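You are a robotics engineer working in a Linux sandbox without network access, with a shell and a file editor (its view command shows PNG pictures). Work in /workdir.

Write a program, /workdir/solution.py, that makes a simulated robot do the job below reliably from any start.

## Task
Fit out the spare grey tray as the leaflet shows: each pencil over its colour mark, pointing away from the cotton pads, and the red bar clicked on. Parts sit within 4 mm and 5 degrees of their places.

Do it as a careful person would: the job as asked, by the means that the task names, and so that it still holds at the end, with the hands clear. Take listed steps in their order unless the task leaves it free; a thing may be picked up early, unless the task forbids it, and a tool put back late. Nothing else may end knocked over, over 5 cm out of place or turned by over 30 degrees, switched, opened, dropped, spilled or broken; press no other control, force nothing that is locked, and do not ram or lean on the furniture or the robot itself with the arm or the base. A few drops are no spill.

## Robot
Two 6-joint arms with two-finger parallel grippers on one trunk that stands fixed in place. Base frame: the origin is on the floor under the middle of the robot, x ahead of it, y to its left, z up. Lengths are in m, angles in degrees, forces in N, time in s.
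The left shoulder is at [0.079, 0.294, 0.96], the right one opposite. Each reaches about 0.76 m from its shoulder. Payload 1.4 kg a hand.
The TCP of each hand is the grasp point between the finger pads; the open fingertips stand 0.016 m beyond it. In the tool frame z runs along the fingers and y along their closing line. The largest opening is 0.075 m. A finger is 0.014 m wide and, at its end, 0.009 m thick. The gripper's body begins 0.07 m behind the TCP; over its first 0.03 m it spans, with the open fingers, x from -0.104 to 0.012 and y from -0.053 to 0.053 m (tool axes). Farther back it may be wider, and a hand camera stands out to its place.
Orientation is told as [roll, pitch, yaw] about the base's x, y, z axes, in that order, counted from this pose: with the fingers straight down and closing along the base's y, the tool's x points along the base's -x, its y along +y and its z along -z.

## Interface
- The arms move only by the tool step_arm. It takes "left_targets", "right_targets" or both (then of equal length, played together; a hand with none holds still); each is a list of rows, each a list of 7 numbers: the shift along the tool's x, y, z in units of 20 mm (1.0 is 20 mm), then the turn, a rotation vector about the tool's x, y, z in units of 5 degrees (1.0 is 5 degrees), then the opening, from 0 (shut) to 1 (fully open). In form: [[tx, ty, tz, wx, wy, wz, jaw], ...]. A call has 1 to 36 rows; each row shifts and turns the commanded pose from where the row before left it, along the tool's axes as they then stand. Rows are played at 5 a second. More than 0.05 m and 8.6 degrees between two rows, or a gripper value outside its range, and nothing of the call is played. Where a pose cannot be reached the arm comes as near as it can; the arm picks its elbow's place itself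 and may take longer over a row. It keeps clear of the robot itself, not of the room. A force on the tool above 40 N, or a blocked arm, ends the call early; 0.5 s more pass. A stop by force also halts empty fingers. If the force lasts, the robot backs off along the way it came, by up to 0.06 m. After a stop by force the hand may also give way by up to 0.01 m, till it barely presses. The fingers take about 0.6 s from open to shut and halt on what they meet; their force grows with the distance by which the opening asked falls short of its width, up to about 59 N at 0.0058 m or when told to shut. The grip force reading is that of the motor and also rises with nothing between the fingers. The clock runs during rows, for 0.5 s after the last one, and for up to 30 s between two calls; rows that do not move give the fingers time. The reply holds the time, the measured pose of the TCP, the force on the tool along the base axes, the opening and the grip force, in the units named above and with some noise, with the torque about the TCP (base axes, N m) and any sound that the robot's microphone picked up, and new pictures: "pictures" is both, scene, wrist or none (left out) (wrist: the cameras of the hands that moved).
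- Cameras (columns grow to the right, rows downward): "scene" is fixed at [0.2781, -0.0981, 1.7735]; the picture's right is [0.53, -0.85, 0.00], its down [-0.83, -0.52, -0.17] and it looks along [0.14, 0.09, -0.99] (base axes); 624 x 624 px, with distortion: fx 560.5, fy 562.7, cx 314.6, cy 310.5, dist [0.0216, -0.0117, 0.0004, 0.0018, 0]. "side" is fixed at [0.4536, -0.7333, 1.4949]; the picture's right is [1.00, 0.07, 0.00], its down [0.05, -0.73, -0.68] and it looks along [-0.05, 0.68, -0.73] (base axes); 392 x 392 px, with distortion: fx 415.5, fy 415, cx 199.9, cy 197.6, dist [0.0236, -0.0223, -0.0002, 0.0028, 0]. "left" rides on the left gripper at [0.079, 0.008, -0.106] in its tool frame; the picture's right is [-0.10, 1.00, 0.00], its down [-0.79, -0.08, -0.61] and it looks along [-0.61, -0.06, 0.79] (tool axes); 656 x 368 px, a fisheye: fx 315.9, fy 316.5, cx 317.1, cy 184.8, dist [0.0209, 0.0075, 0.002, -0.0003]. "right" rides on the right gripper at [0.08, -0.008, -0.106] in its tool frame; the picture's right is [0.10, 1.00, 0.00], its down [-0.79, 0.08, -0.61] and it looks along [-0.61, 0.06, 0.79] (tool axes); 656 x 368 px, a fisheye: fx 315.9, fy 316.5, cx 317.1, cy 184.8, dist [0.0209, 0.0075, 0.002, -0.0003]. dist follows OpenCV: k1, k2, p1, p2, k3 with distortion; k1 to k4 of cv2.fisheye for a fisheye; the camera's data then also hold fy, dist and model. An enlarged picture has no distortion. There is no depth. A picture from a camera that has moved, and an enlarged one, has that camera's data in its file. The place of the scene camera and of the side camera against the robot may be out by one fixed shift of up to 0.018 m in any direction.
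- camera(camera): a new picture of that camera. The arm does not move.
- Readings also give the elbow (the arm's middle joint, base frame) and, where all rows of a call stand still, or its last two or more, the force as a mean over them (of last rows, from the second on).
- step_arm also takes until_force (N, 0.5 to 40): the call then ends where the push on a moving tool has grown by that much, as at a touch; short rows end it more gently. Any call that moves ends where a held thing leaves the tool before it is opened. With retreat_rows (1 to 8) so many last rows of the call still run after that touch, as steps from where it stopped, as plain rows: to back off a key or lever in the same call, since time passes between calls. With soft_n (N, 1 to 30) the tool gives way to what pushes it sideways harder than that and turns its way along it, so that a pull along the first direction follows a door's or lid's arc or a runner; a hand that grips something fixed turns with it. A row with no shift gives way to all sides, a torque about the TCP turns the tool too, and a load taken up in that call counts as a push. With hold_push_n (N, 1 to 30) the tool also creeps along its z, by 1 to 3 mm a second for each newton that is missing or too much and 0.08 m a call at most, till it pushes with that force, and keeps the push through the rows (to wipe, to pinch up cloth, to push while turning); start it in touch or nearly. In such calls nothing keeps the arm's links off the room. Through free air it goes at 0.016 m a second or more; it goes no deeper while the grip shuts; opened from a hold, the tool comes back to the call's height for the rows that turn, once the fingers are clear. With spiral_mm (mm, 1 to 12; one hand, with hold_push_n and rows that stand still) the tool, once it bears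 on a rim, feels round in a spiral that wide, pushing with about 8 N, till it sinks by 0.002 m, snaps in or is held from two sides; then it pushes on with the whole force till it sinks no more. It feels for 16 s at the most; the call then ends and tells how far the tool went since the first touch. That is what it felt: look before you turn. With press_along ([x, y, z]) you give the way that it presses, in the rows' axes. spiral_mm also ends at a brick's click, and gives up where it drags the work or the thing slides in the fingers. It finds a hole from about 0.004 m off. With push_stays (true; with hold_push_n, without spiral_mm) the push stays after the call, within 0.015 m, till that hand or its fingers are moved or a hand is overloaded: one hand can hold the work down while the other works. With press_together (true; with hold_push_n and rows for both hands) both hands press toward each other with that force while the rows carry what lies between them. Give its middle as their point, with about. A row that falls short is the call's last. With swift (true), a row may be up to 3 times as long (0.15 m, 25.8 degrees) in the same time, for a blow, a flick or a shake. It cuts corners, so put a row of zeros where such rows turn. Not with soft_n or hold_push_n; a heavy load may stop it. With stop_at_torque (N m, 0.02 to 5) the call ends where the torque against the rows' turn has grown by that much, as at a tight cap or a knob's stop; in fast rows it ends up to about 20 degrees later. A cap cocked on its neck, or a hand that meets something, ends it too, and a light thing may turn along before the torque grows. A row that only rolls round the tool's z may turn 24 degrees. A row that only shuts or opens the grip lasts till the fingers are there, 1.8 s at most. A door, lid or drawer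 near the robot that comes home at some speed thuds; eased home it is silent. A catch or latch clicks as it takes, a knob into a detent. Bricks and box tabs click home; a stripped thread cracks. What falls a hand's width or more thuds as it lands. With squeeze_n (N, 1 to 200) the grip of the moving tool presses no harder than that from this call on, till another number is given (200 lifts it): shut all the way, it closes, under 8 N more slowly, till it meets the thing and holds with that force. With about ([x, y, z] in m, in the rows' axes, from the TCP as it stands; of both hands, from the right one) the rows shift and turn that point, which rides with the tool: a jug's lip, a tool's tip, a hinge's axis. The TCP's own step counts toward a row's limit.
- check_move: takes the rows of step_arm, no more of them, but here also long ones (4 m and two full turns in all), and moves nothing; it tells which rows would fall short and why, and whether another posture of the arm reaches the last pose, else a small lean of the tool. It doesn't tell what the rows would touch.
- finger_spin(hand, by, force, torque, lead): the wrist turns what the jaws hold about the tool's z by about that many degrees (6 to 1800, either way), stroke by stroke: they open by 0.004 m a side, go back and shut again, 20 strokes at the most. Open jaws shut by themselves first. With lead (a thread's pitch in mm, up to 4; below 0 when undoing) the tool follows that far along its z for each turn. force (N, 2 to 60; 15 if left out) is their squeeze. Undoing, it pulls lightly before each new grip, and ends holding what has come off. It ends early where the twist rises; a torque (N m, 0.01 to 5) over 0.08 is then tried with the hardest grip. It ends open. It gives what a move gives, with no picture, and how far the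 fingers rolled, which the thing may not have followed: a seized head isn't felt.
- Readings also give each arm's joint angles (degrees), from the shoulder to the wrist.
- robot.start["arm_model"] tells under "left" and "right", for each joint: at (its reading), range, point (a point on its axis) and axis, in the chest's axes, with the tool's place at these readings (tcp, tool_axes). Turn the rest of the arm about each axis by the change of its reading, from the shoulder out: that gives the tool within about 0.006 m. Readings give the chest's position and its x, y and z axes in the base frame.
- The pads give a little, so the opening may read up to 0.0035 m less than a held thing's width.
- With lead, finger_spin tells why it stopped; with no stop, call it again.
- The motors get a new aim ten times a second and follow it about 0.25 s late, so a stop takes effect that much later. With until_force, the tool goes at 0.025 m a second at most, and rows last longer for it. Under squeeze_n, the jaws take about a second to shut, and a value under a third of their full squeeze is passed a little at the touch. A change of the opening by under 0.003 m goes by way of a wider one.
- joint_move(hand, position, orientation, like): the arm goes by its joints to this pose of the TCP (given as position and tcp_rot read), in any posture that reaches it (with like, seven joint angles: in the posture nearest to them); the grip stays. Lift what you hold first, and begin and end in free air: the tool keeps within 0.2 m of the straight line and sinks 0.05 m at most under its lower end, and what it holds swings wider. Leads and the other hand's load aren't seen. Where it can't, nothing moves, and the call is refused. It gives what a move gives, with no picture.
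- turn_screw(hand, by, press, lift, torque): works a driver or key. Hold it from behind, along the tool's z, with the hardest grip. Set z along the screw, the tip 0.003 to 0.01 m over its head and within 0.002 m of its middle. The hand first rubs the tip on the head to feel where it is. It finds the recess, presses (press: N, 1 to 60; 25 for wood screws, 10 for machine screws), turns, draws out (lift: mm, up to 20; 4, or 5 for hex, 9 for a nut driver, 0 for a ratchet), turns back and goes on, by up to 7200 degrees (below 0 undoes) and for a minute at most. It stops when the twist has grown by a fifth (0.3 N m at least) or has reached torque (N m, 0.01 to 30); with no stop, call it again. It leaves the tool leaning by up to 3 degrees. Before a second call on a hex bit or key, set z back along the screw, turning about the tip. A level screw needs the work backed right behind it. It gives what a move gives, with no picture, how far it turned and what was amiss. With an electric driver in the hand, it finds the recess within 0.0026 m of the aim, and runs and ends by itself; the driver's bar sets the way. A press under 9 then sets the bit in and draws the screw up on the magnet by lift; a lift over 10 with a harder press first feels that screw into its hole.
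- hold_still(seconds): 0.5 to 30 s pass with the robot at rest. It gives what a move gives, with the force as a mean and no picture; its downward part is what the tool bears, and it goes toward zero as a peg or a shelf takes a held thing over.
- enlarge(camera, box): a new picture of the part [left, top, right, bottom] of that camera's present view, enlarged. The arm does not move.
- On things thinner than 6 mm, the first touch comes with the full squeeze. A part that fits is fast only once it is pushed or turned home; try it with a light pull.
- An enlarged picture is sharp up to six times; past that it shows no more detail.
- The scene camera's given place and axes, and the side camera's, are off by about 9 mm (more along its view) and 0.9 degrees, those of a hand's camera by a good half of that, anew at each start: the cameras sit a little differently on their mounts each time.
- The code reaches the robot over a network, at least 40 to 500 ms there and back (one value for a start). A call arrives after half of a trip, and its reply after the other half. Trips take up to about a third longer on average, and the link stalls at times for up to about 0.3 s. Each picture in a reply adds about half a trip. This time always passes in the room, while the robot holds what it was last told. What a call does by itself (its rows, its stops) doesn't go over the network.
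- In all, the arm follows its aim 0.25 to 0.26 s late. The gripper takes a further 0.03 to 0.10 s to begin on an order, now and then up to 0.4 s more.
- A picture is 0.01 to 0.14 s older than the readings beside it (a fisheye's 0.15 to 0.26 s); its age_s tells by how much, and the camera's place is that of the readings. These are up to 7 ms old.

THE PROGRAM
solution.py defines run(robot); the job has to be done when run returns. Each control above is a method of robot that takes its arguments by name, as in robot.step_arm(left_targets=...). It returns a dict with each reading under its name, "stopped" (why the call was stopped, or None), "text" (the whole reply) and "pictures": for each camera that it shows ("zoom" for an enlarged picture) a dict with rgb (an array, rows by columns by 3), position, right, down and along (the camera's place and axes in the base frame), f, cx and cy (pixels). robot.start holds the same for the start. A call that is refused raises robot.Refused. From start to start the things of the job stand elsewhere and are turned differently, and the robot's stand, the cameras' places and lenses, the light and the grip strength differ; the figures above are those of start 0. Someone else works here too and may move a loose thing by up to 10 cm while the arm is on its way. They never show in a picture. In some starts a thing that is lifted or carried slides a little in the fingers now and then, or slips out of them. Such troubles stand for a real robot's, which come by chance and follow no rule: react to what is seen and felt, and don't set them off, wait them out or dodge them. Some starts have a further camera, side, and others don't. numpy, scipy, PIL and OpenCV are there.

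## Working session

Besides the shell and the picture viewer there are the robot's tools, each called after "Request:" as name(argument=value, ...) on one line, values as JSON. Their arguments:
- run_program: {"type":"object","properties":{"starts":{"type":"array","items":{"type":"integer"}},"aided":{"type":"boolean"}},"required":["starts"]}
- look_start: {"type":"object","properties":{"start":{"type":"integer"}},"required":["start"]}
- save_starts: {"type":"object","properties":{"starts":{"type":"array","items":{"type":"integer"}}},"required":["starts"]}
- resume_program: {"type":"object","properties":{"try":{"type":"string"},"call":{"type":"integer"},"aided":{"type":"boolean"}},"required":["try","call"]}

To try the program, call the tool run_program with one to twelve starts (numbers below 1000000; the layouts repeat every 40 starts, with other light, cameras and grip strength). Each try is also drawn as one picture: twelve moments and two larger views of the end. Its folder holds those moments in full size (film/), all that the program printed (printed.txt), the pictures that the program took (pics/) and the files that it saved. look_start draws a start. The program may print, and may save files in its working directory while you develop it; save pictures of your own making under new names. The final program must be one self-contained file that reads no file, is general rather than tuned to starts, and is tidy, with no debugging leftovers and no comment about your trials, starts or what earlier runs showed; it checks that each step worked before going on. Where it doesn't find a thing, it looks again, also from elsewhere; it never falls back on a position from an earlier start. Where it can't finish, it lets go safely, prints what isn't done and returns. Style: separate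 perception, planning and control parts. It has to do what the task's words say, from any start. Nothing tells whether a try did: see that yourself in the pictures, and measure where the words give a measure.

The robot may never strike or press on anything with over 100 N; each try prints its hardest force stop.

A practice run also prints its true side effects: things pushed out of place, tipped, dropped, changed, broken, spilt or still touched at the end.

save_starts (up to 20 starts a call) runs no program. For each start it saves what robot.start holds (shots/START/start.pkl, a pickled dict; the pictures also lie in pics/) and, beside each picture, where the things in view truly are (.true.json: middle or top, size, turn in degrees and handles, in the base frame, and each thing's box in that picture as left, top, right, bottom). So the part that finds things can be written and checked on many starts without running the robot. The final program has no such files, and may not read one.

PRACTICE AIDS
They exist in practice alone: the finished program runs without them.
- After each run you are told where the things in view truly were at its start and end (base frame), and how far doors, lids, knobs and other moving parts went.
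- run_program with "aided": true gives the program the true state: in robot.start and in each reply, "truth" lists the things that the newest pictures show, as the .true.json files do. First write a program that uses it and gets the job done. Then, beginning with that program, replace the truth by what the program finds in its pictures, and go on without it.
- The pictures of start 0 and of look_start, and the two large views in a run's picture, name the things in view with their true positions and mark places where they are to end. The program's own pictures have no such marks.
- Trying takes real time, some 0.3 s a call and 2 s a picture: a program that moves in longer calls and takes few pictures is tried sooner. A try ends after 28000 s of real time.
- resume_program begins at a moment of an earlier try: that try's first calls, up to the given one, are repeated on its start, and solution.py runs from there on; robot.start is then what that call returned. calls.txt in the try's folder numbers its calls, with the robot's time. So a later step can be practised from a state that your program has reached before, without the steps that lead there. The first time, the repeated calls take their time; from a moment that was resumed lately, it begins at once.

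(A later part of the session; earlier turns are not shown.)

```bash
cd /workdir && cat src/45_plan.py
```

```text
# ======================================================================
# Planning: grasps, ways to let go, and routes
#
# Each choice has a cost: nothing for an upright hand with room to spare, infinity if it cannot be.
# ======================================================================

Grasp = namedtuple("Grasp", "hand hold width cost face")
Pick = namedtuple("Pick", "cost grasp tool opening")
Put = namedtuple("Put", "cost place opening final")
Handover = namedtuple("Handover", "cost place grasp")
CHEST = chest_solids()
HOVER, DIP = 38.0, 7.0


def cheapest(options, refine, tries=14):
    """The best refined option, where `refine` can only add to an option's cost; None if none holds."""
    best = None
    for option in sorted(options, key=lambda o: o[0]):
        if option[0] >= (best.cost if best else np.inf) or tries == 0:
            break
        refined = refine(*option)
        if refined and refined.cost < np.inf:
            tries -= 1
            best = refined if best is None or refined.cost < best.cost else best
    return best


def margins(model, tool):
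    """How far an arm stays from its joints' limits, its hand from the chest, and its elbow from straight."""
    based = model.in_base(tool)
    joints = model.kinematics.solve(based) - model.state[2]
    slack = model.kinematics.slack(joints)
    near_chest = slack >= 0 and based[0, 3] < 380
    return slack, clearance(CHEST, carry(based, hand_points(30)[1])).min() if near_chest else np.inf, joints[2]


def effort(model, tool, rise=HOVER):
    """The cost for an arm to hold its tool at a pose and straight above it."""
    worst = np.full(3, np.inf)
    for height in {rise, 0.0}:
        worst = np.minimum(worst, margins(model, shift(z=height) @ tool))
        if worst[0] < 2.5 or worst[1] < 14:
            return np.inf
    return ((np.maximum([10, 32, 58] - worst, 0) / [5, 14, 16]) ** 2).sum()


def crowding(obstacles, tool, opening):
    """The cost of a hand's nearness to things."""
    fingers, body = hand_points(math.ceil(opening))
    room = np.r_[clearance(obstacles, carry(tool, fingers)), (clearance(obstacles, carry(tool, body)) - 5) / 3]
    return np.inf if room.min() < 0.3 else (np.maximum(1 - np.sort(room)[:12] / 3, 0) ** 2).mean() * 3


def pointing(spot, yaw, lean, distance):
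    """The pose of a tool that points at a spot from a distance, leaning away from its camera's side."""
    return shift(*spot) @ turn(Z_AXIS, yaw) @ turn(Y_AXIS, -lean) @ DOWN @ shift(z=-distance)


def vantage(model, spot, yaws, distance):
    """A pose from which a hand's camera sees a spot, looking along one of `yaws` as nearly as it can."""
    options = [((swing / 30) ** 2 + ((lean - 10) / 20) ** 2 + (more / 40) ** 2,
                pointing(spot, yaw + swing, lean, distance + more))
               for yaw in yaws for swing in (0, -25, 25, -55, 55, -90, 90)
               for lean in (-15, 0, 10, 25, 40) for more in (0, 50, 110)]
    best = cheapest(options, lambda cost, tool: Put(cost + effort(model, tool, 0.0), tool, None, False))
    return best and best.place


def backed_off(tool, distance):
    """A tool's pose, drawn back upward in the plane between its fingers."""
    return shift(*distance * unit(Z_AXIS - tool[2, 1] * tool[:3, 1])) @ tool


def outlook(model, tool):
    """The pose from which a hand has its last look at what it is to grip at a pose."""
    drawn_back = backed_off(tool, 22) @ shift(z=-24)
    return drawn_back if effort(model, drawn_back, 0.0) < np.inf else backed_off(tool, HOVER)


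def dipped(part, place, hold, inset, height, tilt):
    """The tool's pose that tilts a wall over its place, with the nearer end's corner lowest.

    That corner is `inset` from where it is to end, and at `height`.
    """
    end = 1.0 if carry(hold, (0, 0, FINGERTIP))[0] > 0 else -1.0
    corner = (end * part.half[0], 0, -part.half[2])
    return place @ shift(-end * inset, 0, height - FLOOR_Z) @ pivot(corner, Y_AXIS, end * tilt) @ hold


def route(model, target, points, obstacles):
    """True poses that take a hand, whose shape with its load is `points`, clear of things to a pose."""
    def raised(t, height):
        return shift(z=max(0.0, height - carry(t, points)[:, 2].min())) @ t

    start, ways = model.tool(), []
    for height in (-100, 45, 80, 120, 170, 230):
        top, end = raised(start, height), raised(target, height)
        first, last = model.joints_for(top), model.joints_for(end)
        count = int(max(np.abs(last - first).max() / 6.5, gap(top, end)[0] / 32, gap(top, end)[1] / 7)) + 1
        crossing = [raised(model.tool_at(q), height) for q in np.linspace(first, last, count + 1)[1:]]
        rising, sinking = between(start, top, 25, 7), between(end, target, 25, 7)
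        room = min(clearance(obstacles, carry(t, points)).min() for t in [top] + crossing)
        slack, chest, _ = np.min([margins(model, t) for t in rising + crossing + sinking], 0)
        ways.append((min(room - 9 - min(count, 6), chest - 12, slack * 5), rising + crossing + sinking))
        if ways[-1][0] > 0:
            break
    return max(ways, key=lambda way: way[0])[1]


class Planner:
    """Ways to bring one part to its place: straight, by way of a free spot, or from hand to hand."""

    LEANS = (-30, -20, -10, 0, 10, 20, 28, 36, 46)
    STOPOVER, HANDOVER = 5.0, 8.0

    def __init__(self, world, models, part):
        self.world, self.models, self.part = world, models, part
        self.obstacles = world.obstacles(part)

    def grasps(self, face):
        """Grasps by either hand that come down the z of `face` and close along its y."""
        part, points = self.part, carry(inverse(face), self.part.points)
        half = points[:, 0].max()
        for offset in PITCH * np.arange(-4, 5):
            if abs(offset) > half - 10:
                continue
            slab = points[np.abs(points[:, 0] - offset) < 6.9]
            top = slab[:, 2].max()
            across = slab[slab[:, 2] > top - part.bite, 1]
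            for end, lean in itertools.product((0, 180), self.LEANS):
                tip = (offset, (across.min() + across.max()) / 2, top - part.bite + 4 * abs(math.sin(math.radians(lean))))
                hold = face @ pointing(tip, end, lean, FINGERTIP)
                x, _, z = carry(inverse(hold) @ face, (half if end else -half, 0, 0))
                unseen = min(max(11 - heading((z + 106, 79 - x)), 0) / 4, 1.7) ** 2
                cost = (lean / 20) ** 2 + 2.5 * (offset / half) ** 2 + unseen
                yield from (Grasp(hand, hold, np.ptp(across), cost, face) for hand in self.models)

    def rolled(self, grasp, degrees):
        """The turn, in the part's frame, that swings a hand sideways round what it grips."""
        centre = np.zeros(3) if self.part.kind == "pencil" else carry(grasp.hold, (0, 0, FINGERTIP - 4))
        return pivot(centre, grasp.face[:3, 0], degrees)

    def reachable_picks(self):
        """Grasps that an arm reaches where the part lies, each with a cost and the hand's roll."""
        part = self.part
        face = max((turn(X_AXIS, a) for a in (0, 90, 180, 270)), key=lambda f: (part.pose @ f)[2, 2])
        ease = 25 if part.kind == "pencil" else 14
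        faces = [face, face @ turn(Z_AXIS, 90)] if 2 * part.half[0] < FULL_OPENING - 10 else [face]
        for grasp in itertools.chain(*map(self.grasps, faces)):
            for size in (0, 12, 21, 30) if part.kind == "block" else (0, 12, 21, 30, 38):
                efforts = {roll: effort(self.models[grasp.hand], part.pose @ self.rolled(grasp, roll) @ grasp.hold)
                           for roll in {size, -size}}
                yield from ((grasp.cost + cost + (roll / ease) ** 2, grasp, roll)
                            for roll, cost in efforts.items() if cost < np.inf)
                if min(efforts.values()) < 0.3:
                    break

    def roomy_pick(self, cost, grasp, roll):
        """A pick with its depth and its opening fitted to what lies around."""
        part, picks = self.part, []
        itself = placed(part.solids, part.pose)
        span = grasp.width + 8 * abs(math.sin(math.radians(roll))) * (part.kind != "pencil")
        most = part.bite - (5.6 if part.kind == "pencil" else 4.3) + 3 * abs(grasp.hold[:3, 2] @ grasp.face[:3, 0])
        for rise in np.linspace(0, most, int(most / 1.3) + 2):
            lifted = grasp._replace(hold=shift(*rise * grasp.face[:3, 2]) @ grasp.hold, cost=grasp.cost + 2.5 * rise / part.bite)
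            tool = part.pose @ self.rolled(grasp, roll) @ lifted.hold
            shut = crowding(self.obstacles, tool, grasp.width)
            for spare, tight in ((16, 0.0), (10, 0.6), (6, 2.0)) if shut < np.inf else ():
                opening = min(span + spare, FULL_OPENING)
                crowded = max(shut, crowding(self.obstacles + itself, tool, opening))
                picks.append(Pick(cost + lifted.cost - grasp.cost + tight + crowded, lifted, tool, opening))
                if crowded < shut + 0.3:
                    break
            if picks and shut < 0.4 and picks[-1].cost < np.inf:
                break
        return min(picks, key=lambda p: p.cost, default=None)

    def seats(self, grasp):
        """Poses at or just over the part's place in which a grasp may let go of it, with their costs."""
        part, model = self.part, self.models[grasp.hand]
        pencil = part.kind == "pencil"
        for twin, roll in itertools.product(part.twins, (0, 14, -14, 26, -26) if pencil else (0,)):
            seat = part.goal @ twin @ turn(X_AXIS, roll)
            if (seat @ grasp.hold)[2, 2] < -0.65 and abs(grasp.hold[0, 1]) < 0.5:
                cost = effort(model, seat @ grasp.hold) + (roll / 25) ** 2
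                if part.kind == "wall" and cost < np.inf:
                    cost = max(cost, effort(model, dipped(part, seat, grasp.hold, 3, RIM_Z, DIP), 0.0))
                if cost < np.inf:
                    yield cost, seat

    def ending(self, grasp):
        """How a grasp best lets go of the part at its place; None if it cannot."""
        pencil = self.part.kind == "pencil"
        opening = grasp.width + (4.0 if pencil else 7.0)
        offsets = list(itertools.product((0, 2, -2), (0, 2.5, 5, 8, 11, 15)) if pencil
                       else itertools.product((0,), (0, 1.5, 3, 5)))
        options = [(cost + 0.4 * abs(aside) + 0.15 * lift, shift(aside, 0, lift) @ seat)
                   for cost, seat in self.seats(grasp) for aside, lift in offsets]
        return cheapest(options, lambda cost, place: Put(
            cost + crowding(self.obstacles, place @ grasp.hold, opening), place, opening, True), 5)

    def finishers(self):
        """Good grasps for the last leg, of each hand and from each end, with the cost of that leg."""
        groups = {}
        for grasp in self.grasps(np.eye(4)):
            cost = grasp.cost + min((cost for cost, _ in self.seats(grasp)), default=np.inf)
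            key = grasp.hand, grasp.hold[0, 0] > 0, np.sign(round(carry(grasp.hold, (0, 0, FINGERTIP))[0] / 40))
            groups.setdefault(key, []).append((cost, grasp))
        best = [option for options in groups.values() for option in sorted(options, key=lambda o: o[0])[:2]]
        endings = [(grasp, self.ending(grasp)) for cost, grasp in best if cost < np.inf]
        return [grasp._replace(cost=grasp.cost + ending.cost) for grasp, ending in endings if ending]

    def free_spots(self):
        """Level poses on the board, with their costs, at which there is room for the part."""
        part, cell = self.part, 4.0
        taken = np.ones((int(np.ptp(BOARD_X) / cell) + 2, int(np.ptp(BOARD_Y) / cell) + 2), np.uint8)
        taken[1:-1, 1:-1] = 0
        corner = np.array([BOARD_X[0], BOARD_Y[0]]) - cell / 2
        for solid in self.world.solids(part):
            if solid.corners[:, 2].max() > 1:
                cv2.fillConvexPoly(taken, cv2.convexHull(np.int32((solid.corners[:, :2] - corner) / cell + 0.5)[:, ::-1].copy()), 1)
        room = ndimage.distance_transform_edt(1 - taken) * cell
        outline = np.array(list(itertools.product(np.linspace(-1, 1, 13), (-1, 1), (0,)))) * part.half
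        spots = []
        for x, y, yaw in itertools.product(range(*BOARD_X, 25), range(*BOARD_Y, 25), range(0, 360, 30)):
            spot = shift(x, y) @ turn(Z_AXIS, yaw)
            least = ndimage.map_coordinates(room, ((carry(spot, outline)[:, :2] - corner) / cell).T, order=0).min()
            if least > 10:
                spots.append(((max(30 - least, 0) / 15) ** 2, spot))
        return spots[::len(spots) // 400 + 1]

    def laid_out(self, face):
        """The part's poses on the free spots when the z of `face` points up, with their costs."""
        lie = shift(z=-carry(inverse(face), self.part.points)[:, 2].min()) @ inverse(face)
        return [(cost, spot @ lie) for cost, spot in self.free_spots]

    def stopovers(self):
        """Free spots from which some finisher reaches the part, with the cost of all that follows."""
        last_legs = sorted(self.finishers, key=lambda grasp: grasp.cost)
        options = []
        for cost, spot in self.laid_out(np.eye(4)):
            best = np.inf
            for grasp in last_legs:
                if grasp.cost < best:
                    best = min(best, grasp.cost + effort(self.models[grasp.hand], spot @ grasp.hold))
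            options.append((self.STOPOVER + cost + best, spot))
        return options

    def set_down(self, grasp, options):
        """The best of some spots for a grasp to leave the part on; None if it reaches none."""
        def refine(cost, spot):
            tool, opening = spot @ grasp.hold, grasp.width + 8
            cost += effort(self.models[grasp.hand], tool) if tool[2, 2] < -0.65 else np.inf
            if cost < np.inf:
                lifted = shift(z=max(0.0, 1.0 - carry(tool, hand_points(math.ceil(opening))[0])[:, 2].min()))
                return Put(cost + crowding(self.obstacles, lifted @ tool, opening), lifted @ spot, opening, False)
            return None
        return cheapest(options, refine, 6)

    def aside(self, grasp):
        """Where a grasp lays the part down when it cannot go on: on a free spot, else right below."""
        face = min((turn(X_AXIS, a) for a in (0, 90, 180, 270)), key=lambda f: f[:3, 2] @ grasp.hold[:3, 2])
        here = self.models[grasp.hand].tool() @ inverse(grasp.hold)
        options = [(cost + gap(here, spot)[0] / 200, spot) for cost, spot in self.laid_out(face)]
        return self.set_down(grasp, options) or Put(0.0, self.world.resting(self.part, levelled(here)), grasp.width + 8, False)

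    def meeting(self, cost, giver, taker):
        """Where two hands best meet to pass the part between their grasps; None if they cannot."""
        fingers, body = hand_points(math.ceil(taker.width + 24))
        others = placed(sum(hand_solids(giver.width + 12), []), giver.hold)
        room = min(clearance(others, carry(taker.hold, points)).min() - margin
                   for points, margin in ((fingers, 7), (body, 9)))
        if room < 0:
            return None
        down = giver.hold[:3, 2] + taker.hold[:3, 2]
        roll = math.degrees(math.atan2(-down[1], -down[2]) if np.hypot(*down[1:]) > 0.3 else math.pi / 2)
        options = []
        for yaw, more in itertools.product(range(0, 360, 20), (0, -20, 20, 180)):
            rotation = turn(Z_AXIS, yaw) @ turn(X_AXIS, roll + more)
            ways = [(self.models[g.hand].in_base(rotation @ g.hold)[1:3, 2] * (1 if g.hand == "right" else -1, -1))
                    for g in (giver, taker)]
            if np.all(np.array(ways) > (0.3, -0.15)):
                options += [(cost + (max(8 - room, 0) / 8) ** 2 + (wrap(more, 180) / 30) ** 2 + abs(y) / 200,
                             shift(*carry(self.models[giver.hand].base, (x, y, BOARD_HEIGHT + 95))) @ rotation)
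                            for x, y in itertools.product((350, 410), (0, -90, 90))]

        def refine(cost, place):
            tools = [(self.models[g.hand], place @ g.hold @ shift(z=back)) for g in (giver, taker) for back in (0, -45)]
            for model, tool in tools:
                cost += effort(model, tool, 0.0) / 2 if cost < np.inf else 0
            if cost < np.inf:
                cost += sum(crowding(self.obstacles, tool, FULL_OPENING) for _, tool in tools)
            return Handover(cost, place, taker)
        return cheapest(options, refine, 4)

    def onward(self, grasp, keep=None):
        """What best follows once a grasp holds the part: a Put or a Handover; None if nothing can.

        The free spot of `keep`, to which the hand is already on its way, is kept if it will do.
        """
        part = self.part
        if isinstance(keep, Put) and not keep.final:
            return self.set_down(grasp, [(0.0, keep.place)]) or self.onward(grasp)
        ways = [self.ending(grasp)]
        if ways[0] is None or (ways[0].cost > self.STOPOVER and keep is None):
            if abs(grasp.hold[1, 2]) < 0.7 and any((twin @ grasp.hold)[2, 2] < -0.65 for twin in part.twins):
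                ways.append(self.set_down(grasp, self.stopovers))
            else:
                options = [(self.HANDOVER + taker.cost, grasp, taker._replace(hold=twin @ taker.hold))
                           for taker in self.finishers for twin in part.twins if taker.hand != grasp.hand]
                ways.append(cheapest(options, self.meeting, 3))
        return min((way for way in ways if way), key=lambda way: way.cost, default=None)

    def plan(self, keep=None):
        """The pick that begins the best whole way; None if there is none.

        A pick like `keep`, for which the hand is already on its way, is preferred.
        """
        def bonus(grasp):
            same = keep and keep.hand == grasp.hand and max(gap(keep.hold, grasp.hold)) < 9
            return 0.0 if same or keep is None else 2.0

        def refine(_, cost, grasp, roll):
            pick = self.roomy_pick(cost, grasp, roll)
            onward = pick and pick.cost < np.inf and self.onward(pick.grasp)
            return pick._replace(cost=pick.cost + onward.cost) if onward else None

        options, detour = [], self.STOPOVER if self.part.pose[2, 2] > 0.7 else self.HANDOVER
        for cost, grasp, roll in self.reachable_picks():
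            rest = min((cost for cost, _ in self.seats(grasp)), default=np.inf)
            options.append((cost + bonus(grasp) + min(rest, detour), cost + bonus(grasp), grasp, roll))
        return cheapest(options, refine, 8)
```

```bash
cd /workdir && cat src/50_arm.py
```

```text
# ======================================================================
# Control: the arms
# ======================================================================


class Setback(Exception):
    """A step has not worked and has to be begun anew."""


class Arm:
    """Moves a hand through true poses in the board's frame, leading each joint by its friction.

    `part` is what the hand holds, and `grasp` how it holds it. A move that is cut short is a Setback.
    """

    LEAST_STEP = 0.12

    def __init__(self, robot, hand):
        self.robot, self.hand = robot, hand
        self.kinematics = Kinematics(robot.start, hand)
        self.command = tool_reading(robot.start, hand)
        lens = inverse(self.command) @ View(robot.start["pictures"][hand]).given
        self.model = HandModel(self.kinematics, lens, self.kinematics.solve(self.command))
        self.lag = Lag(self.kinematics)
        self.jaw, self.part, self.grasp, self.heard = FULL_OPENING, None, None, ""
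        self._note(robot.start)

    @property
    def pose(self):
        return self.model.tool()

    @property
    def part_pose(self):
        return self.pose @ inverse(self.grasp.hold)

    @property
    def load(self):
        """The solids of what the hand holds, in the tool's frame."""
        return placed(self.part.solids, inverse(self.grasp.hold)) if self.part else []

    def points(self):
        """Points on the hand and its load, in the tool's frame."""
        load = [carry(inverse(self.grasp.hold), self.part.points)] if self.part else []
        return np.vstack([*hand_points(math.ceil(max(self.opening, self.jaw))), *load])

    def _note(self, reply, path=()):
        self.reply = reply
        self.opening = reply[self.hand + "_opening"] * 1000
        self.heard += "".join(str(value) for key, value in reply.items() if "sound" in key)
        self.model.pass_through([*path, self.kinematics.solve(tool_reading(reply, self.hand))])

    def anchor(self):
        """Makes the commanded pose the one that the arm stands at."""
        self.command = tool_reading(self.reply, self.hand)
        angles = Rotation.from_matrix((self.command @ DOWN)[:3, :3]).as_euler("xyz", degrees=True)
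        self._note(self.robot.joint_move(hand=self.hand, position=(self.command[:3, 3] / 1000).tolist(),
                                         orientation=angles.tolist()))

    def _row(self, command):
        step, self.command = step_of(inverse(self.command) @ command), command
        return np.r_[step[:3] / 20, step[3:] / 5, self.jaw / FULL_OPENING].tolist()

    def _play(self, rows, path=(), **options):
        """Plays rows that lead along a path of joint readings."""
        for first in range(0, len(rows), 36):
            reply = self.robot.step_arm(**{self.hand + "_targets": rows[first:first + 36]}, **options)
            if reply["stopped"] or any("out of reach" in key for key in reply):
                self._note(reply)
                self.anchor()
                raise Setback(f"the {self.hand} arm was stopped: {reply['stopped'] or 'out of reach'}")
            self._note(reply, path[first:first + 36][:-1])

    def follow(self, path, learn=True):
        """Takes the joint readings along a path, and learns from what is left how far to lead them."""
        joints, way, run, commands = self.model.joints, np.zeros(6), np.zeros(6), [self.command]
        for wanted in path:
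            moving = np.abs(wanted - joints) > self.LEAST_STEP
            step = np.where(moving, wanted - joints, 0)
            run = np.where(step * way < 0, 0, run) + np.abs(step)
            joints, way = joints + step, np.where(moving, np.sign(step), way)
            aim = joints + self.lag.expected(joints, way)
            commands += between(commands[-1], self.kinematics.forward(aim), 48, 8.4)
        self._play([self._row(command) for command in commands[1:]], path)
        if learn:
            self.lag.learn(joints, way * (run > 0.5), aim - self.model.joints, np.linalg.norm(run))

    def swing(self, joints):
        """Turns all joints evenly to some readings."""
        count = int(np.abs(joints - self.model.joints).max() / 5) + 1
        self.follow(np.linspace(self.model.joints, joints, count + 1)[1:])

    def move(self, targets, pace=10.0, learn=True):
        """Goes in straight lines through true poses, `pace` mm a row."""
        poses = [self.pose]
        for target in targets:
            poses += between(poses[-1], target, pace, min(7.0, pace / 3))
        joints, play, path = self.model.joints, self.model.play, []
        for t in poses[1:]:
            link = self.model.joints_for(t)
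            play = np.clip(play - (link - joints - play), -self.model.BACKLASH, self.model.BACKLASH)
            joints = link - play
            path.append(joints)
        self.follow(path, learn)

    def creep(self, *targets):
        """A slow move that may touch things. Tells how far (mm) the hand has stayed above its aim."""
        self.move(targets, 3.5, learn=False)
        return (self.pose - targets[-1])[2, 3]

    def settle(self, target, tolerance):
        """Repeats the last bit of a move that has ended too far off."""
        for _ in range(2):
            if gap(self.pose, target)[0] > tolerance:
                self.creep(target)

    def press(self, force):
        """Pushes straight down with a force (N) for a moment."""
        self._play([self._row(self.command)] * 10, hold_push_n=force, press_along=(-self.pose[2, :3]).tolist())
        self.anchor()

    def _ease(self):
        """Rows after which the joints rest within their friction, pressing on nothing."""
        joints = self.model.joints
        eased = self.kinematics.forward(joints + self.lag.expected(joints, np.zeros(6)))
        return [self._row(command) for command in between(self.command, eased, 48, 8.4)]

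    def set_jaw(self, opening, **options):
        rows = self._ease()
        self.jaw = float(np.clip(opening, 0, FULL_OPENING))
        self._play(rows + [self._row(self.command)], **options)

    def picture(self):
        """A picture from the hand at rest, with the camera's pose as the readings give it."""
        self._play(self._ease(), pictures="wrist")
        view = View(self.reply["pictures"][self.hand])
        view.pose = self.model.camera()
        return view


class Crew:
    """Both arms: the one at work is routed over all obstacles, the other waits at the side."""

    GATE, PARK = (340, 280, 1000, 0), (60, 560, 1010, 90)

    def __init__(self, robot, world):
        self.world, self.parked = world, set()
        self.arms = {hand: Arm(robot, hand) for hand in ("left", "right")}
        self.models = {hand: arm.model for hand, arm in self.arms.items()}

    @staticmethod
    def _joints(arm, station):
        x, y, z, yaw = station
        side = 1 if arm.hand == "left" else -1
        return arm.kinematics.solve(shift(x, side * y, z) @ turn(Z_AXIS, side * yaw) @ DOWN)

    def at_work(self):
        return [arm for arm in self.arms.values() if arm not in self.parked]

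    def beside(self, arm):
        """The solids of the other hand and its load, if it is at work too."""
        return [solid for other in self.at_work() if other is not arm
                for solid in placed(sum(hand_solids(other.opening), []) + other.load, other.pose)]

    def swing_aside(self, arm):
        """Parks an arm that stands high over the table."""
        arm.swing(self._joints(arm, self.PARK))
        self.parked.add(arm)

    def park(self, arm):
        if arm not in self.parked:
            self.travel(arm, arm.model.tool_at(self._joints(arm, self.GATE)))
            self.swing_aside(arm)

    def call_up(self, hand=None):
        """Gives the work area to one arm, or clears it."""
        for arm in self.at_work():
            if arm.hand != hand:
                self.park(arm)
        return self.arms.get(hand)

    def travel(self, arm, target):
        if arm in self.parked:
            self.parked.remove(arm)
            arm.swing(self._joints(arm, self.GATE))
        way = route(arm.model, target, arm.points(), self.world.obstacles() + self.beside(arm))
        arm.follow([arm.model.joints_for(t) for t in way])
```

```bash
cd /workdir && cat src/60_job.py; cat dev/dbg.py
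```

```text
# ======================================================================
# Control: the job
# ======================================================================


class GiveUp(Exception):
    """The job cannot be finished."""


class Scout:
    """Moves the cameras to where they show what has to be known."""

    SWEEP = ((170, -220), (200, 0), (170, 220), (0, 220), (0, 0), (0, -240))

    def __init__(self, lookout, crew, world):
        self.lookout, self.crew, self.world = lookout, crew, world

    def look(self, arm, without=None):
        return self.lookout.look(arm, self.crew.beside(arm), without)

    def look_from(self, arm, spot, swings, distance, without=None):
        """A look at a spot, turned by one of `swings` from the arm's line of reach, as far as it can."""
        reach = heading(np.asarray(spot) - carry(arm.model.base, arm.kinematics.points[0]))
        target = vantage(arm.model, spot, [reach + swing for swing in swings], distance)
        if target is not None:
            self.crew.travel(arm, target)
        return self.look(arm, without)

    def first_survey(self):
        for arm in self.crew.at_work():
            arm.anchor()
            self.crew.swing_aside(arm)
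        surveys = (self.lookout.survey(camera) for camera in self.lookout.cameras)
        survey = next((survey for survey in surveys if survey), None)
        if survey is None:
            raise Setback("the board does not show")
        self.lookout.locate(survey, self.world.parts)
        for model in self.crew.models.values():
            model.begin(self.lookout.board)

    def calibrate(self, hand):
        """Finds the camera's seat on a hand, and the arm's errors, from a few looks at the tray."""
        arm = self.crew.call_up(hand)
        model, views = arm.model, []
        for y, swing, distance in ((0, 0, 150), (-60, -50, 110), (60, 50, 100), (0, 0, 80)):
            views.append(self.look_from(arm, (10, y, 0), [swing], distance))
            if model.mount is model.lens:
                mount = fit_mount(views, model.lens, arm.opening)
                model.mount = model.mount if mount is None else mount
        mount = fit_mount(views, model.lens, arm.opening)
        if mount is None or sum(view.fixed for view in views) < 2:
            raise Setback("its pictures do not match the board and the fingers")
        model.mount = mount

    def look_round(self, arm, part):
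        """Looks from other sides for a part that does not show where it was. Tells whether it is found."""
        for swings, distance in (((-45, 45), 110), ((0,), 170)):
            if self.lookout.track(self.look_from(arm, part.pose[:3, 3], swings, distance, part), part):
                return True
        return False

    def search(self, part):
        """Looks for a part with the fixed cameras, and then with the hands' cameras all over the board."""
        self.crew.call_up()
        for camera in self.lookout.cameras:
            survey = self.lookout.survey(camera)
            if survey:
                self.lookout.locate(survey, [part])
            if part.pose is not None:
                return
        for x, y in self.SWEEP:
            in_base = carry(self.lookout.board, (x, y, 0))
            view = self.look_from(self.crew.call_up("left" if in_base[1] > 0 else "right"), (x, y, 0), [0], 150)
            if self.lookout.track(view, part):
                return
        raise Setback("it is nowhere to be seen")

    def inspect(self, arm, part, view):
        """Tells whether a part sits in its place. Where a view leaves doubt, it looks from the side."""
        found = self.lookout.in_place(view, part)
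        if not part.sits(found, 0.6):
            across = heading(part.goal[:3, 0]) - heading(part.goal[:3, 3] - arm.model.stand[:3, 3])
            view = self.look_from(arm, part.goal[:3, 3], [across - 90, across + 90], 90, part)
            found = self.lookout.in_place(view, part)
        part.pose = None if found is None else part.upright(found)
        part.seated = part.fitted = part.sits(found)
        return part.fitted

    def review(self):
        """Looks over all that has been fitted."""
        arm = (self.crew.at_work() or [self.crew.arms["right"]])[0]
        for y in (REST_Y[0] - 45, DIVIDER_Y + 45):
            view = self.look_from(arm, (0, y, RIM_Z), [0], 110)
            self.lookout.track_tray(view)
            for part in self.world.parts:
                if part.fitted and abs(part.goal[1, 3] - y) < 65:
                    self.inspect(arm, part, view)


class Fitter:
    """Picks parts up and brings them to their places."""

    def __init__(self, scout):
        self.scout, self.lookout, self.crew, self.world = scout, scout.lookout, scout.crew, scout.world

    def planner(self, part):
        return Planner(self.world, self.crew.models, part)

    def fit(self, part):
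        for _ in range(3):
            if part.pose is None:
                self.scout.search(part)
            self.deliver(self.pick_up(part))
            if part.fitted:
                return
        raise Setback("it has only been moved about")

    def pick_up(self, part):
        """Takes a part where it lies, and tells which arm holds it."""
        pick, looked_round = self.planner(part).plan(), False
        for _ in range(5):
            if pick is None:
                part.pose = None
                raise Setback("no hand can take it where it lies")
            arm = self.crew.call_up(pick.grasp.hand)
            self.crew.travel(arm, outlook(arm.model, pick.tool))
            if not self.lookout.track(self.scout.look(arm, part), part) and not looked_round:
                looked_round = self.scout.look_round(arm, part)
                if not looked_round:
                    part.pose = None
                    raise Setback("it is not where it was")
            pick = self.planner(part).plan(pick.grasp)
            if pick and pick.grasp.hand == arm.hand and max(gap(arm.pose, outlook(arm.model, pick.tool))) < 18:
                arm.set_jaw(pick.opening)
                arm.move([backed_off(pick.tool, 16)])
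                self.grip(arm, part, part.pose, pick.grasp, pick.tool)
                part.pose, part.seated = None, False
                arm.creep(shift(z=8) @ arm.pose)
                arm.move([shift(z=HOVER - 8) @ arm.pose])
                return arm
        raise Setback("it does not keep still")

    @staticmethod
    def grip(arm, part, part_pose, grasp, tool):
        """Moves open fingers round a part and shuts them on it."""
        arm.creep(tool)
        arm.settle(tool, 1.8)
        if gap(arm.pose, tool)[0] > 4:
            raise Setback("the fingers have met something")
        arm.set_jaw(0, squeeze_n=12 if part.material == "pads" else 25)
        if not max(grasp.width - 6, 0.8) < arm.opening < grasp.width + 4:
            raise Setback("the fingers have not shut on it")
        offset = step_of(inverse(part_pose @ grasp.hold) @ arm.pose)
        arm.part, arm.grasp = part, grasp._replace(hold=grasp.hold @ nudge(offset * [1, 0, 1, 0, 1, 0]))

    def check_hold(self, arm):
        """Takes note of how the hand's camera now shows the part in the hand."""
        view = self.scout.look(arm)
        hold = self.lookout.in_hand(view, arm) if arm.opening > 0.8 else None
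        if hold is None:
            raise Setback("it does not show in the hand")
        arm.grasp = arm.grasp._replace(hold=hold)
        self.lookout.track_tray(view, placed(arm.load, arm.pose))

    def deliver(self, arm):
        """Brings a held part to its place, or to a free spot from which it can be taken better."""
        part = arm.part
        way = self.planner(part).onward(arm.grasp)
        for _ in range(5):
            if way is None:
                raise Setback("it cannot be brought to its place as it is held")
            if isinstance(way, Handover):
                arm = self.hand_over(arm, way)
            else:
                self.crew.travel(arm, shift(z=HOVER) @ way.place @ arm.grasp.hold)
                self.check_hold(arm)
            way = self.planner(part).onward(arm.grasp, way)
            if isinstance(way, Put) and max(gap(arm.part_pose, shift(z=HOVER) @ way.place)) < 14:
                break
        else:
            raise Setback("it does not keep still in the hand")
        if way.final and part.kind == "wall":
            self.slot_in(arm, way.place)
        elif way.final and part.kind == "bar":
            self.click_on(arm, way.place)
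        else:
            self.lower(arm, way.place)
        self.let_go(arm, way.opening)
        if way.final and not self.scout.inspect(arm, part, self.scout.look(arm, part)):
            raise Setback("it does not sit in its place")

    def hand_over(self, giver, meeting):
        """Passes a part to the other hand, and tells which arm that is."""
        part, grasp = giver.part, meeting.grasp
        taker = self.crew.arms[grasp.hand]
        self.crew.travel(giver, meeting.place @ giver.grasp.hold)
        self.check_hold(giver)
        taker.set_jaw(grasp.width + 24)
        where = giver.part_pose
        for back in (65, 35):
            target = where @ grasp.hold @ shift(z=-back)
            self.crew.travel(taker, target) if taker in self.crew.parked else taker.move([target])
            where = self.lookout.offered(self.scout.look(taker), giver, where)
            if where is None:
                raise Setback("the other hand does not see it")
        taker.move([where @ grasp.hold @ shift(z=-16)])
        self.grip(taker, part, where, grasp, where @ grasp.hold)
        giver.set_jaw(giver.grasp.width + 12)
        giver.part = None
        giver.move([giver.pose @ shift(z=-55)], 6)
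        giver.set_jaw(FULL_OPENING)
        self.crew.park(giver)
        return taker

    @staticmethod
    def lower(arm, place):
        tool = place @ arm.grasp.hold
        arm.move([shift(z=12) @ tool])
        arm.settle(shift(z=12) @ tool, 2.0)
        if arm.creep(tool) > 1.5:
            arm.creep(tool)

    def slot_in(self, arm, place):
        """Dips one end of a wall into the tray, slides that end home, and lets the other follow."""
        part = arm.part
        twin = inverse(part.goal) @ place
        depth, insets = (21.0, (1.8, 4.0, 0.0, 2.5)) if part.material == "divider" else (24.5, (6.0, 8.0, 4.0))

        def at(inset, height, tilt):
            return dipped(part, part.goal @ twin, arm.grasp.hold, inset, height, tilt)

        for inset in insets:
            arm.move([at(inset, RIM_Z + 6, DIP)], 8)
            self.check_hold(arm)
            arm.settle(at(inset, RIM_Z + 6, DIP), 1.5)
            if (arm.creep(at(inset, depth, DIP)) < 4.5
                    and arm.creep(at(-3, depth, DIP), at(-3, depth - 1, 0), at(-1, 15, 0)) < 4.5
                    and arm.creep(at(0, FLOOR_Z - 1.5, 0)) < 5.5):
                self.check_hold(arm)
                if part.sits(arm.part_pose, 1.2):
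                    return
            self.lift(arm, RIM_Z + 8)
            self.check_hold(arm)
        raise Setback("it does not go down its slots")

    def click_on(self, arm, place):
        self.lower(arm, shift(z=2) @ place)
        arm.heard = ""
        for force in (18, 28):
            arm.press(force)
            if "click" in arm.heard:
                return

    @staticmethod
    def lift(arm, height):
        """Raises a hand until it and its load are above a height."""
        rise = height - carry(arm.pose, arm.points())[:, 2].min()
        if rise > 0:
            arm.move([shift(z=rise) @ arm.pose], 5, learn=False)

    @staticmethod
    def let_go(arm, opening):
        part, where = arm.part, arm.part_pose
        arm.set_jaw(opening)
        part.pose, arm.part = part.upright(where), None
        arm.creep(backed_off(arm.pose, 12))
        arm.move([shift(z=HOVER) @ arm.pose])
        arm.set_jaw(FULL_OPENING)

    def free_hands(self):
        """After a setback: lays down what a hand still holds, and leaves the hands open and clear."""
        for arm in sorted(self.crew.at_work(), key=lambda arm: arm.part is not None):
            if arm.part and arm.opening < max(arm.grasp.width - 6, 0.8):
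                arm.part = None
            if arm.part:
                self.crew.call_up(arm.hand)
                self.lift(arm, RIM_Z + 15)
                put = self.planner(arm.part).aside(arm.grasp)
                self.crew.travel(arm, shift(z=HOVER) @ put.place @ arm.grasp.hold)
                self.lower(arm, put.place)
                self.let_go(arm, put.opening)
            elif arm.jaw < FULL_OPENING:
                arm.set_jaw(max(arm.jaw, arm.opening + 5))
                arm.creep(backed_off(arm.pose, 12))
                self.lift(arm, RIM_Z + 15)
                arm.set_jaw(FULL_OPENING)


class Job:
    """The leaflet's steps in their order, each checked and begun anew where it has not worked."""

    def __init__(self, robot):
        self.troubles = (Setback, robot.Refused)
        self.world = World()
        self.crew = Crew(robot, self.world)
        self.scout = Scout(Lookout(robot, self.world), self.crew, self.world)
        self.fitter = Fitter(self.scout)

    def persist(self, name, step, attempts):
        for attempt in range(attempts):
            try:
                if attempt:
                    self.fitter.free_hands()
                return step()
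            except self.troubles as trouble:
                print(f"{name}: {trouble}")
        raise GiveUp(name)

    def do(self):
        self.persist("first survey", self.scout.first_survey, 3)
        for hand in self.crew.arms:
            self.persist(f"{hand} camera", functools.partial(self.scout.calibrate, hand), 3)
        self.complete(self.world.parts[:-1])
        self.complete(self.world.parts)

    def complete(self, parts):
        """Fits those of some parts that are not in their places, until a review finds them all there."""
        for _ in range(3):
            for part in parts:
                if not part.fitted:
                    self.persist(part.name, functools.partial(self.fitter.fit, part), 6)
            self.persist("review", self.scout.review, 3)
            if all(part.fitted for part in parts):
                return
        raise GiveUp("parts do not stay in their places")

    def withdraw(self):
        self.fitter.free_hands()
        self.crew.call_up()


def run(robot):
    job = Job(robot)
    try:
        job.do()
    except GiveUp as step:
        print(f"Given up at: {step}")
    try:
        job.persist("withdrawing", job.withdraw, 3)
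    except GiveUp:
        print("Not done: the hands are not clear")
    missing = [part.name for part in job.world.parts if not part.fitted]
    print("Not done: " + ", ".join(missing) if missing else "The tray is fitted out.")
import pickle,time,traceback
np.set_printoptions(precision=1,suppress=True,linewidth=170)
T0=time.time(); REC=[]; SIGHTS=[]; STATE={'n':0,'t':0,'truth':None,'origin':None,'sight':None,'tag':''}
def pr(*a): print('[%d %.0f]'%(STATE['n'],STATE['t']),*a,file=open('out.txt','a'))
def f1(v): return '('+' '.join('%.1f'%x for x in v)+')'
class Spy:
    def __init__(s,r):
        s.r=r; s.start=r.start; s.Refused=r.Refused; REC.append(('start',{},s.strip(r.start)))
        for t in s.things(r.start):
            if t['name']=='tray divider': STATE['origin']=np.array(t['centre'])*1000-[175,120,13]
    @staticmethod
    def things(x):
        t=x.get('truth') or []
        return t.get('things',[]) if isinstance(t,dict) else t
    @staticmethod
    def strip(x):
        x=dict(x); x['pictures']={k:{a:b for a,b in v.items() if a!='rgb'} for k,v in x.get('pictures',{}).items()}; return x
    def __getattr__(s,n):
        def f(**k):
            x=getattr(s.r,n)(**k); STATE['n']+=1; STATE['t']=x.get('time_s',STATE['t']); REC.append((n,k,s.strip(x)))
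            if x.get('pictures'): STATE['truth']=s.things(x)
            if x.get('stopped'): pr('STOPPED',x['stopped'])
            extra=[q for q in x if not q.startswith(('left_','right_','chest')) and q not in('stopped','text','time_s','pictures','truth','taken') and 'times;' not in q and 'joints allow' not in q]
            if extra: pr('EXTRA',[(q,x[q]) for q in extra])
            if 'hold_push_n' in k: pr('TEXT',x['text'].replace('\n',' | ')[:900])
            return x
        return f
NAMES={'red':'carmine','orange':'tangerine','yellow':'lemon','green':'leaf','turquoise':'turquoise','blue':'cobalt','purple':'plum','pink':'blush','divider':'divider','rest':'rest','pads':'cotton','green eraser':'green block','pink eraser':'pink block','bar':'clip bar'}
def true_off(part,P):
    if STATE['origin'] is None: return ''
    c=[np.array(t['centre'])*1000-STATE['origin']-P[:3,3] for t in STATE['truth'] or [] if NAMES[part.material] in t['name'] and 'centre' in t]
    return 'TRUE-est '+f1(min(c,key=np.linalg.norm)) if c else ''
def overlay(view,fits,name):
    im=np.clip((view.rgb/255.)**.75*255,0,255).astype(np.uint8); im=cv2.resize(im,None,fx=1.5,fy=1.5,interpolation=cv2.INTER_CUBIC)
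    for f,P,c in fits:
        k=0
        for o in getattr(f,'outlines',[]):
            m=f.matched[k:k+len(o.points)];k+=len(o.points)
            for p,ok in zip(view.project(carry(P,o.points)),m):
                q=((p+.5)*1.5-.5)*16; cv2.circle(im,(int(q[0]),int(q[1])),16,c if ok else (255,0,255),-1,cv2.LINE_AA,4)
    cv2.putText(im,name,(5,18),0,.6,(255,255,255),1); cv2.imwrite('o%03d.jpg'%STATE['n'],im[...,::-1],[1,85])
def wrapm(cls,name,after=None,before=None):
    f=getattr(cls,name); static=isinstance(cls.__dict__[name],staticmethod)
    def g(*a,**k):
        b=before(*a,**k) if before else None
        r=f(*a,**k)
        if after: after(r,b,*a,**k)
        return r
    setattr(cls,name,staticmethod(g) if static else g)
def err(a,b): return np.r_[(a-b)[:3,3],np.degrees(vector_of(a@inverse(b)))]
def gdesc(g):
    h=g.hold; tip=carry(h,(0,0,16)); return '%s tip%s z%s w%.1f'%(g.hand[0],f1(tip),f1(h[:3,2]*10),g.width)
_sight=sight
def sight(view,part,guesses,*a,**k):
    s=_sight(view,part,guesses,*a,**k); STATE.setdefault('sights',[]).append((s,guesses[0][0])); return s
_Fix=CameraFix
class CameraFix(_Fix):
    def __init__(s,*a,**k): _Fix.__init__(s,*a,**k); STATE.setdefault('fixes',[]).append(s)
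def snap(L,v,tag,part,**more):
    w=L.world
    SIGHTS.append(dict(tag=tag,n=v.n,pose=v.pose,tool=v.tool,opening=v.opening,hand=v.side,part=w.parts.index(part),tray=w.tray_pose,parts=[(p.pose,p.seated,p.fitted) for p in w.parts],**more)); STATE['sights']=[]
def b_look(L,arm,*a): STATE['fixes']=[]; return arm.pose
def a_look(v,b,L,arm,*a,**k):
    fix=v.fix=max(STATE['fixes'],key=lambda f:f.share); v.n=STATE['n']; v.tool=arm.pose; v.opening=arm.opening; v.side=arm.hand
    pr(' look',arm.hand[0],'%.2f'%fix.share,fix.count,'' if v.fixed else 'UNFIXED',f1(carry(inverse(fix.fit.pose),arm.pose[:3,3])-arm.pose[:3,3]),'open %.1f'%arm.opening)
    overlay(v,[(fix.fit,np.eye(4),(0,255,255))],'look')
def a_sight(tag,getpart):
    def f(r,b,L,v,*a,**k):
        part=getpart(*a); ok=r is not None and r is not False
        if not STATE['sights']: return pr(' ',tag,part.name,'nothing FAILED')
        s,g=STATE['sights'][-1] if ok else STATE['sights'][0]
        pr(' ',tag,part.name,'sh %.2f n %d g %.2f'%(s.share,s.count,s.mean_gain),'d',f1(step_of(inverse(g)@s.pose)),'' if ok else 'FAILED','WIDE' if len(STATE['sights'])>1 else '',true_off(part,s.pose))
        overlay(v,[(v.fix.fit,np.eye(4),(0,255,255)),(s.fit,s.fit.pose,(0,255,0))],tag+' '+part.name)
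    return f
wrapm(Lookout,'look',a_look,b_look)
wrapm(Lookout,'track',a_sight('track',lambda p:p),lambda L,v,p:snap(L,v,'track',p))
wrapm(Lookout,'in_hand',a_sight('in_hand',lambda A:A.part),lambda L,v,A:snap(L,v,'in_hand',A.part,hold=A.grasp.hold))
wrapm(Lookout,'offered',a_sight('offered',lambda A,w:A.part),lambda L,v,A,w:snap(L,v,'offered',A.part,hold=A.grasp.hold,where=w,gopen=A.opening))
wrapm(Lookout,'in_place',a_sight('in_place',lambda p:p),lambda L,v,p:snap(L,v,'in_place',p))
wrapm(Lookout,'track_tray',lambda r,b,L,*a:pr('  tray',f1(step_of(L.world.tray_pose)[[0,1,5]])) if np.abs(L.world.tray_pose-b).max()>.5 else 0,lambda L,*a:L.world.tray_pose)
wrapm(Lookout,'locate',lambda r,b,L,s,parts:[pr('  located',p.name,None if p.pose is None else f1(step_of(p.pose)),p.seated) for p in parts if not p.seated or len(parts)<5])
wrapm(Lookout,'survey',lambda r,b,L,c:pr('survey',c,r is not None and f1(step_of(L.board))))
wrapm(Planner,'plan',lambda r,b,*a:pr('  plan',*(('%.1f'%r.cost,gdesc(r.grasp),'open %.0f'%r.opening,'roll %.0f'%step_of(inverse(a[0].part.pose)@r.tool@inverse(r.grasp.hold))[3]) if r else [None])))
wrapm(Arm,'creep',lambda r,b,A,*t:pr('   creep',f1(err(A.pose,t[-1])),'F',f1(A.reply[A.hand+'_wrist_force'])))
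wrapm(Arm,'press',lambda r,b,A,f:pr('   press',f,f1(err(A.pose,b)),f1(step_of(A.part_pose)),repr(A.heard)),lambda A,f:A.pose)
wrapm(Arm,'set_jaw',lambda r,b,A,o,**k:o<75 and pr('   jaw %.1f -> %.1f'%(o,A.opening),A.reply[A.hand+'_grip_force']))
wrapm(Fitter,'fit',None,lambda J,p:pr('=====',p.name,'r%.0f'%(time.time()-T0)))
wrapm(Fitter,'lower',None,lambda A,t:pr('  lower',f1(step_of(inverse(A.part.goal)@t))))
wrapm(Fitter,'hand_over',None,lambda J,A,m:pr('  HANDOVER',f1(step_of(m.place)),gdesc(m.grasp)))
wrapm(Fitter,'free_hands',None,lambda J:pr('  free_hands'))
wrapm(Scout,'review',None,lambda J:pr('===== review'))
wrapm(Scout,'calibrate',lambda r,b,J,h:pr('mount',f1(step_of(inverse(J.crew.models[h].lens)@J.crew.models[h].mount)),'off',f1(J.crew.models[h].state[2])))
_print=print
_run=run
def run(robot):
    globals()['print']=lambda *a,**k:_print(*a,**k) if k else pr('PRINT',*a)
    try: _run(Spy(robot))
    except Exception: pr('CRASH',traceback.format_exc())
    pr('END r%.0f'%(time.time()-T0)); pickle.dump(REC,open('rec.pkl','wb')); pickle.dump(SIGHTS,open('sights.pkl','wb'))
```

```bash
cd /workdir && ls runs | tail -12; ls runs/019_start6 | head -30; tail -60 runs/019_start6/out.txt | cut -c1-220
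```

```text
016_start3
017_start0
018_start0
018_start1
018_start3
018_start4
019_start0
019_start1
019_start2
019_start3
019_start5
019_start6
calls.txt
film
film.png
o013.jpg
o015.jpg
o017.jpg
o019.jpg
o024.jpg
o026.jpg
o028.jpg
o030.jpg
o035.jpg
o045.jpg
o047.jpg
o052.jpg
o057.jpg
o059.jpg
o068.jpg
o070.jpg
o075.jpg
o080.jpg
o085.jpg
o095.jpg
o097.jpg
o101.jpg
o106.jpg
o111.jpg
o119.jpg
o128.jpg
o130.jpg
[347 751]    press 28 (-0.2 0.3 -0.1 0.1 0.0 0.1) (-4.3 -53.4 37.6 -0.1 0.0 -0.4) ''
[348 752]    jaw 15.0 -> 14.9 0.2
[349 754]    creep (1.5 0.9 -1.2 0.1 -0.2 0.0) F (0.1 -0.3 -0.9)
[352 757]  look r 0.85 1225  (-1.2 0.7 0.5) open 74.6
[352 757]   in_place red bar sh 0.96 n 107 g 0.77 d (5.0 0.8 -0.0 0.0 0.3 0.3)   TRUE-est (-3.6 -1.7 3.9)
[354 762]  look r 0.78 671  (-1.5 0.1 -0.5) open 74.6
[354 762]   in_place red bar sh 0.88 n 69 g 0.66 d (-0.4 3.4 0.1 0.4 -0.4 2.2)   TRUE-est (1.8 -4.3 3.8)
[354 762] PRINT red bar: it does not sit in its place
[354 762]   free_hands
[354 762] ===== red bar r953
[354 762]   plan 0.2 r tip(-15.5 0.0 1.4) z(0.0 0.0 -10.0) w8.0 open 24 roll 0
[356 770]  look r 0.81 1180  (-2.8 0.9 -0.1) open 74.6
[356 770]   track red bar sh 0.97 n 116 g 0.78 d (2.5 -2.6 0.4 0.0 -0.8 -1.9)   TRUE-est (-0.8 -1.8 3.4)
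[356 770]   plan 0.2 r tip(-15.5 0.0 1.4) z(0.0 0.0 -10.0) w8.0 open 24 roll 0
[357 776]    jaw 24.0 -> 24.6 0.2
[359 779]    creep (0.9 0.1 -0.7 0.0 -0.1 0.3) F (-0.2 0.4 1.3)
[360 781]    jaw 0.0 -> 12.8 22.5
[360 781] PRINT red bar: the fingers have not shut on it
[360 781]   free_hands
[361 782]    jaw 17.8 -> 18.1 0.0
[362 784]    creep (1.9 0.9 -1.2 0.1 -0.3 0.0) F (0.5 -0.4 -0.8)
[364 786] ===== red bar r977
[364 786]   plan 0.2 r tip(-15.5 0.0 1.4) z(0.0 0.0 -10.0) w8.0 open 24 roll 0
[366 790]  look r 0.84 1231  (-0.8 0.4 0.7) open 74.6
[366 790]   track red bar sh 0.98 n 111 g 0.79 d (0.3 0.2 0.2 0.0 -0.2 0.0)   TRUE-est (-1.0 -2.0 3.2)
[366 790]   plan 0.2 r tip(-15.5 0.0 1.4) z(0.0 0.0 -10.0) w8.0 open 24 roll 0
[367 797]    jaw 24.0 -> 24.0 0.1
[369 800]    creep (0.8 -0.1 0.1 -0.0 0.0 -0.0) F (0.9 0.4 0.7)
[370 801]    jaw 0.0 -> 13.2 21.0
[370 801] PRINT red bar: the fingers have not shut on it
[370 801]   free_hands
[371 802]    jaw 18.2 -> 18.1 0.1
[372 804]    creep (0.8 0.7 -1.2 0.1 -0.3 0.0) F (0.2 -0.6 -0.7)
[373 805] ===== red bar r999
[373 805]   plan 0.2 r tip(-15.5 0.0 1.4) z(0.0 0.0 -10.0) w8.0 open 24 roll 0
[375 809]  look r 0.84 1229  (-1.2 0.4 -0.1) open 74.6
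[375 809]   track red bar sh 0.99 n 113 g 0.78 d (-0.2 0.4 0.2 0.0 -0.1 -0.1)   TRUE-est (-0.9 -1.4 3.0)
[375 809]   plan 0.2 r tip(-15.5 0.0 1.4) z(0.0 0.0 -10.0) w8.0 open 24 roll 0
[376 815]    jaw 24.0 -> 24.8 0.0
[378 818]    creep (0.5 -0.3 0.0 -0.1 0.1 -0.2) F (0.5 0.1 1.0)
[379 820]    jaw 0.0 -> 13.0 24.3
[379 820] PRINT red bar: the fingers have not shut on it
[379 820]   free_hands
[380 821]    jaw 18.0 -> 17.8 0.2
[381 822]    creep (0.3 0.2 -1.1 -0.0 0.1 0.0) F (1.2 -0.3 -0.6)
[382 824] ===== red bar r1020
[382 824]   plan 0.2 r tip(-15.5 0.0 1.4) z(0.0 0.0 -10.0) w8.0 open 24 roll 0
[384 828]  look r 0.84 1219  (-1.7 -0.0 -0.3) open 74.6
[384 828]   track red bar sh 0.98 n 113 g 0.78 d (-0.4 -0.0 0.1 0.0 -0.1 -0.1)   TRUE-est (-0.5 -2.4 2.9)
[384 828]   plan 0.2 r tip(-15.5 0.0 1.4) z(0.0 0.0 -10.0) w8.0 open 24 roll 0
[385 834]    jaw 24.0 -> 25.1 0.0
[387 837]    creep (0.2 0.1 0.7 -0.0 -0.1 0.0) F (-0.8 -0.8 1.2)
[388 838]    jaw 0.0 -> 13.2 23.9
[388 838] PRINT red bar: the fingers have not shut on it
[388 838] PRINT Given up at: red bar
[388 838]   free_hands
[389 839]    jaw 18.2 -> 17.8 0.1
[390 841]    creep (-0.0 0.0 1.2 -0.0 0.0 0.0) F (0.7 0.0 -1.3)
[393 849] PRINT Not done: red bar
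[393 849] END r1048
```

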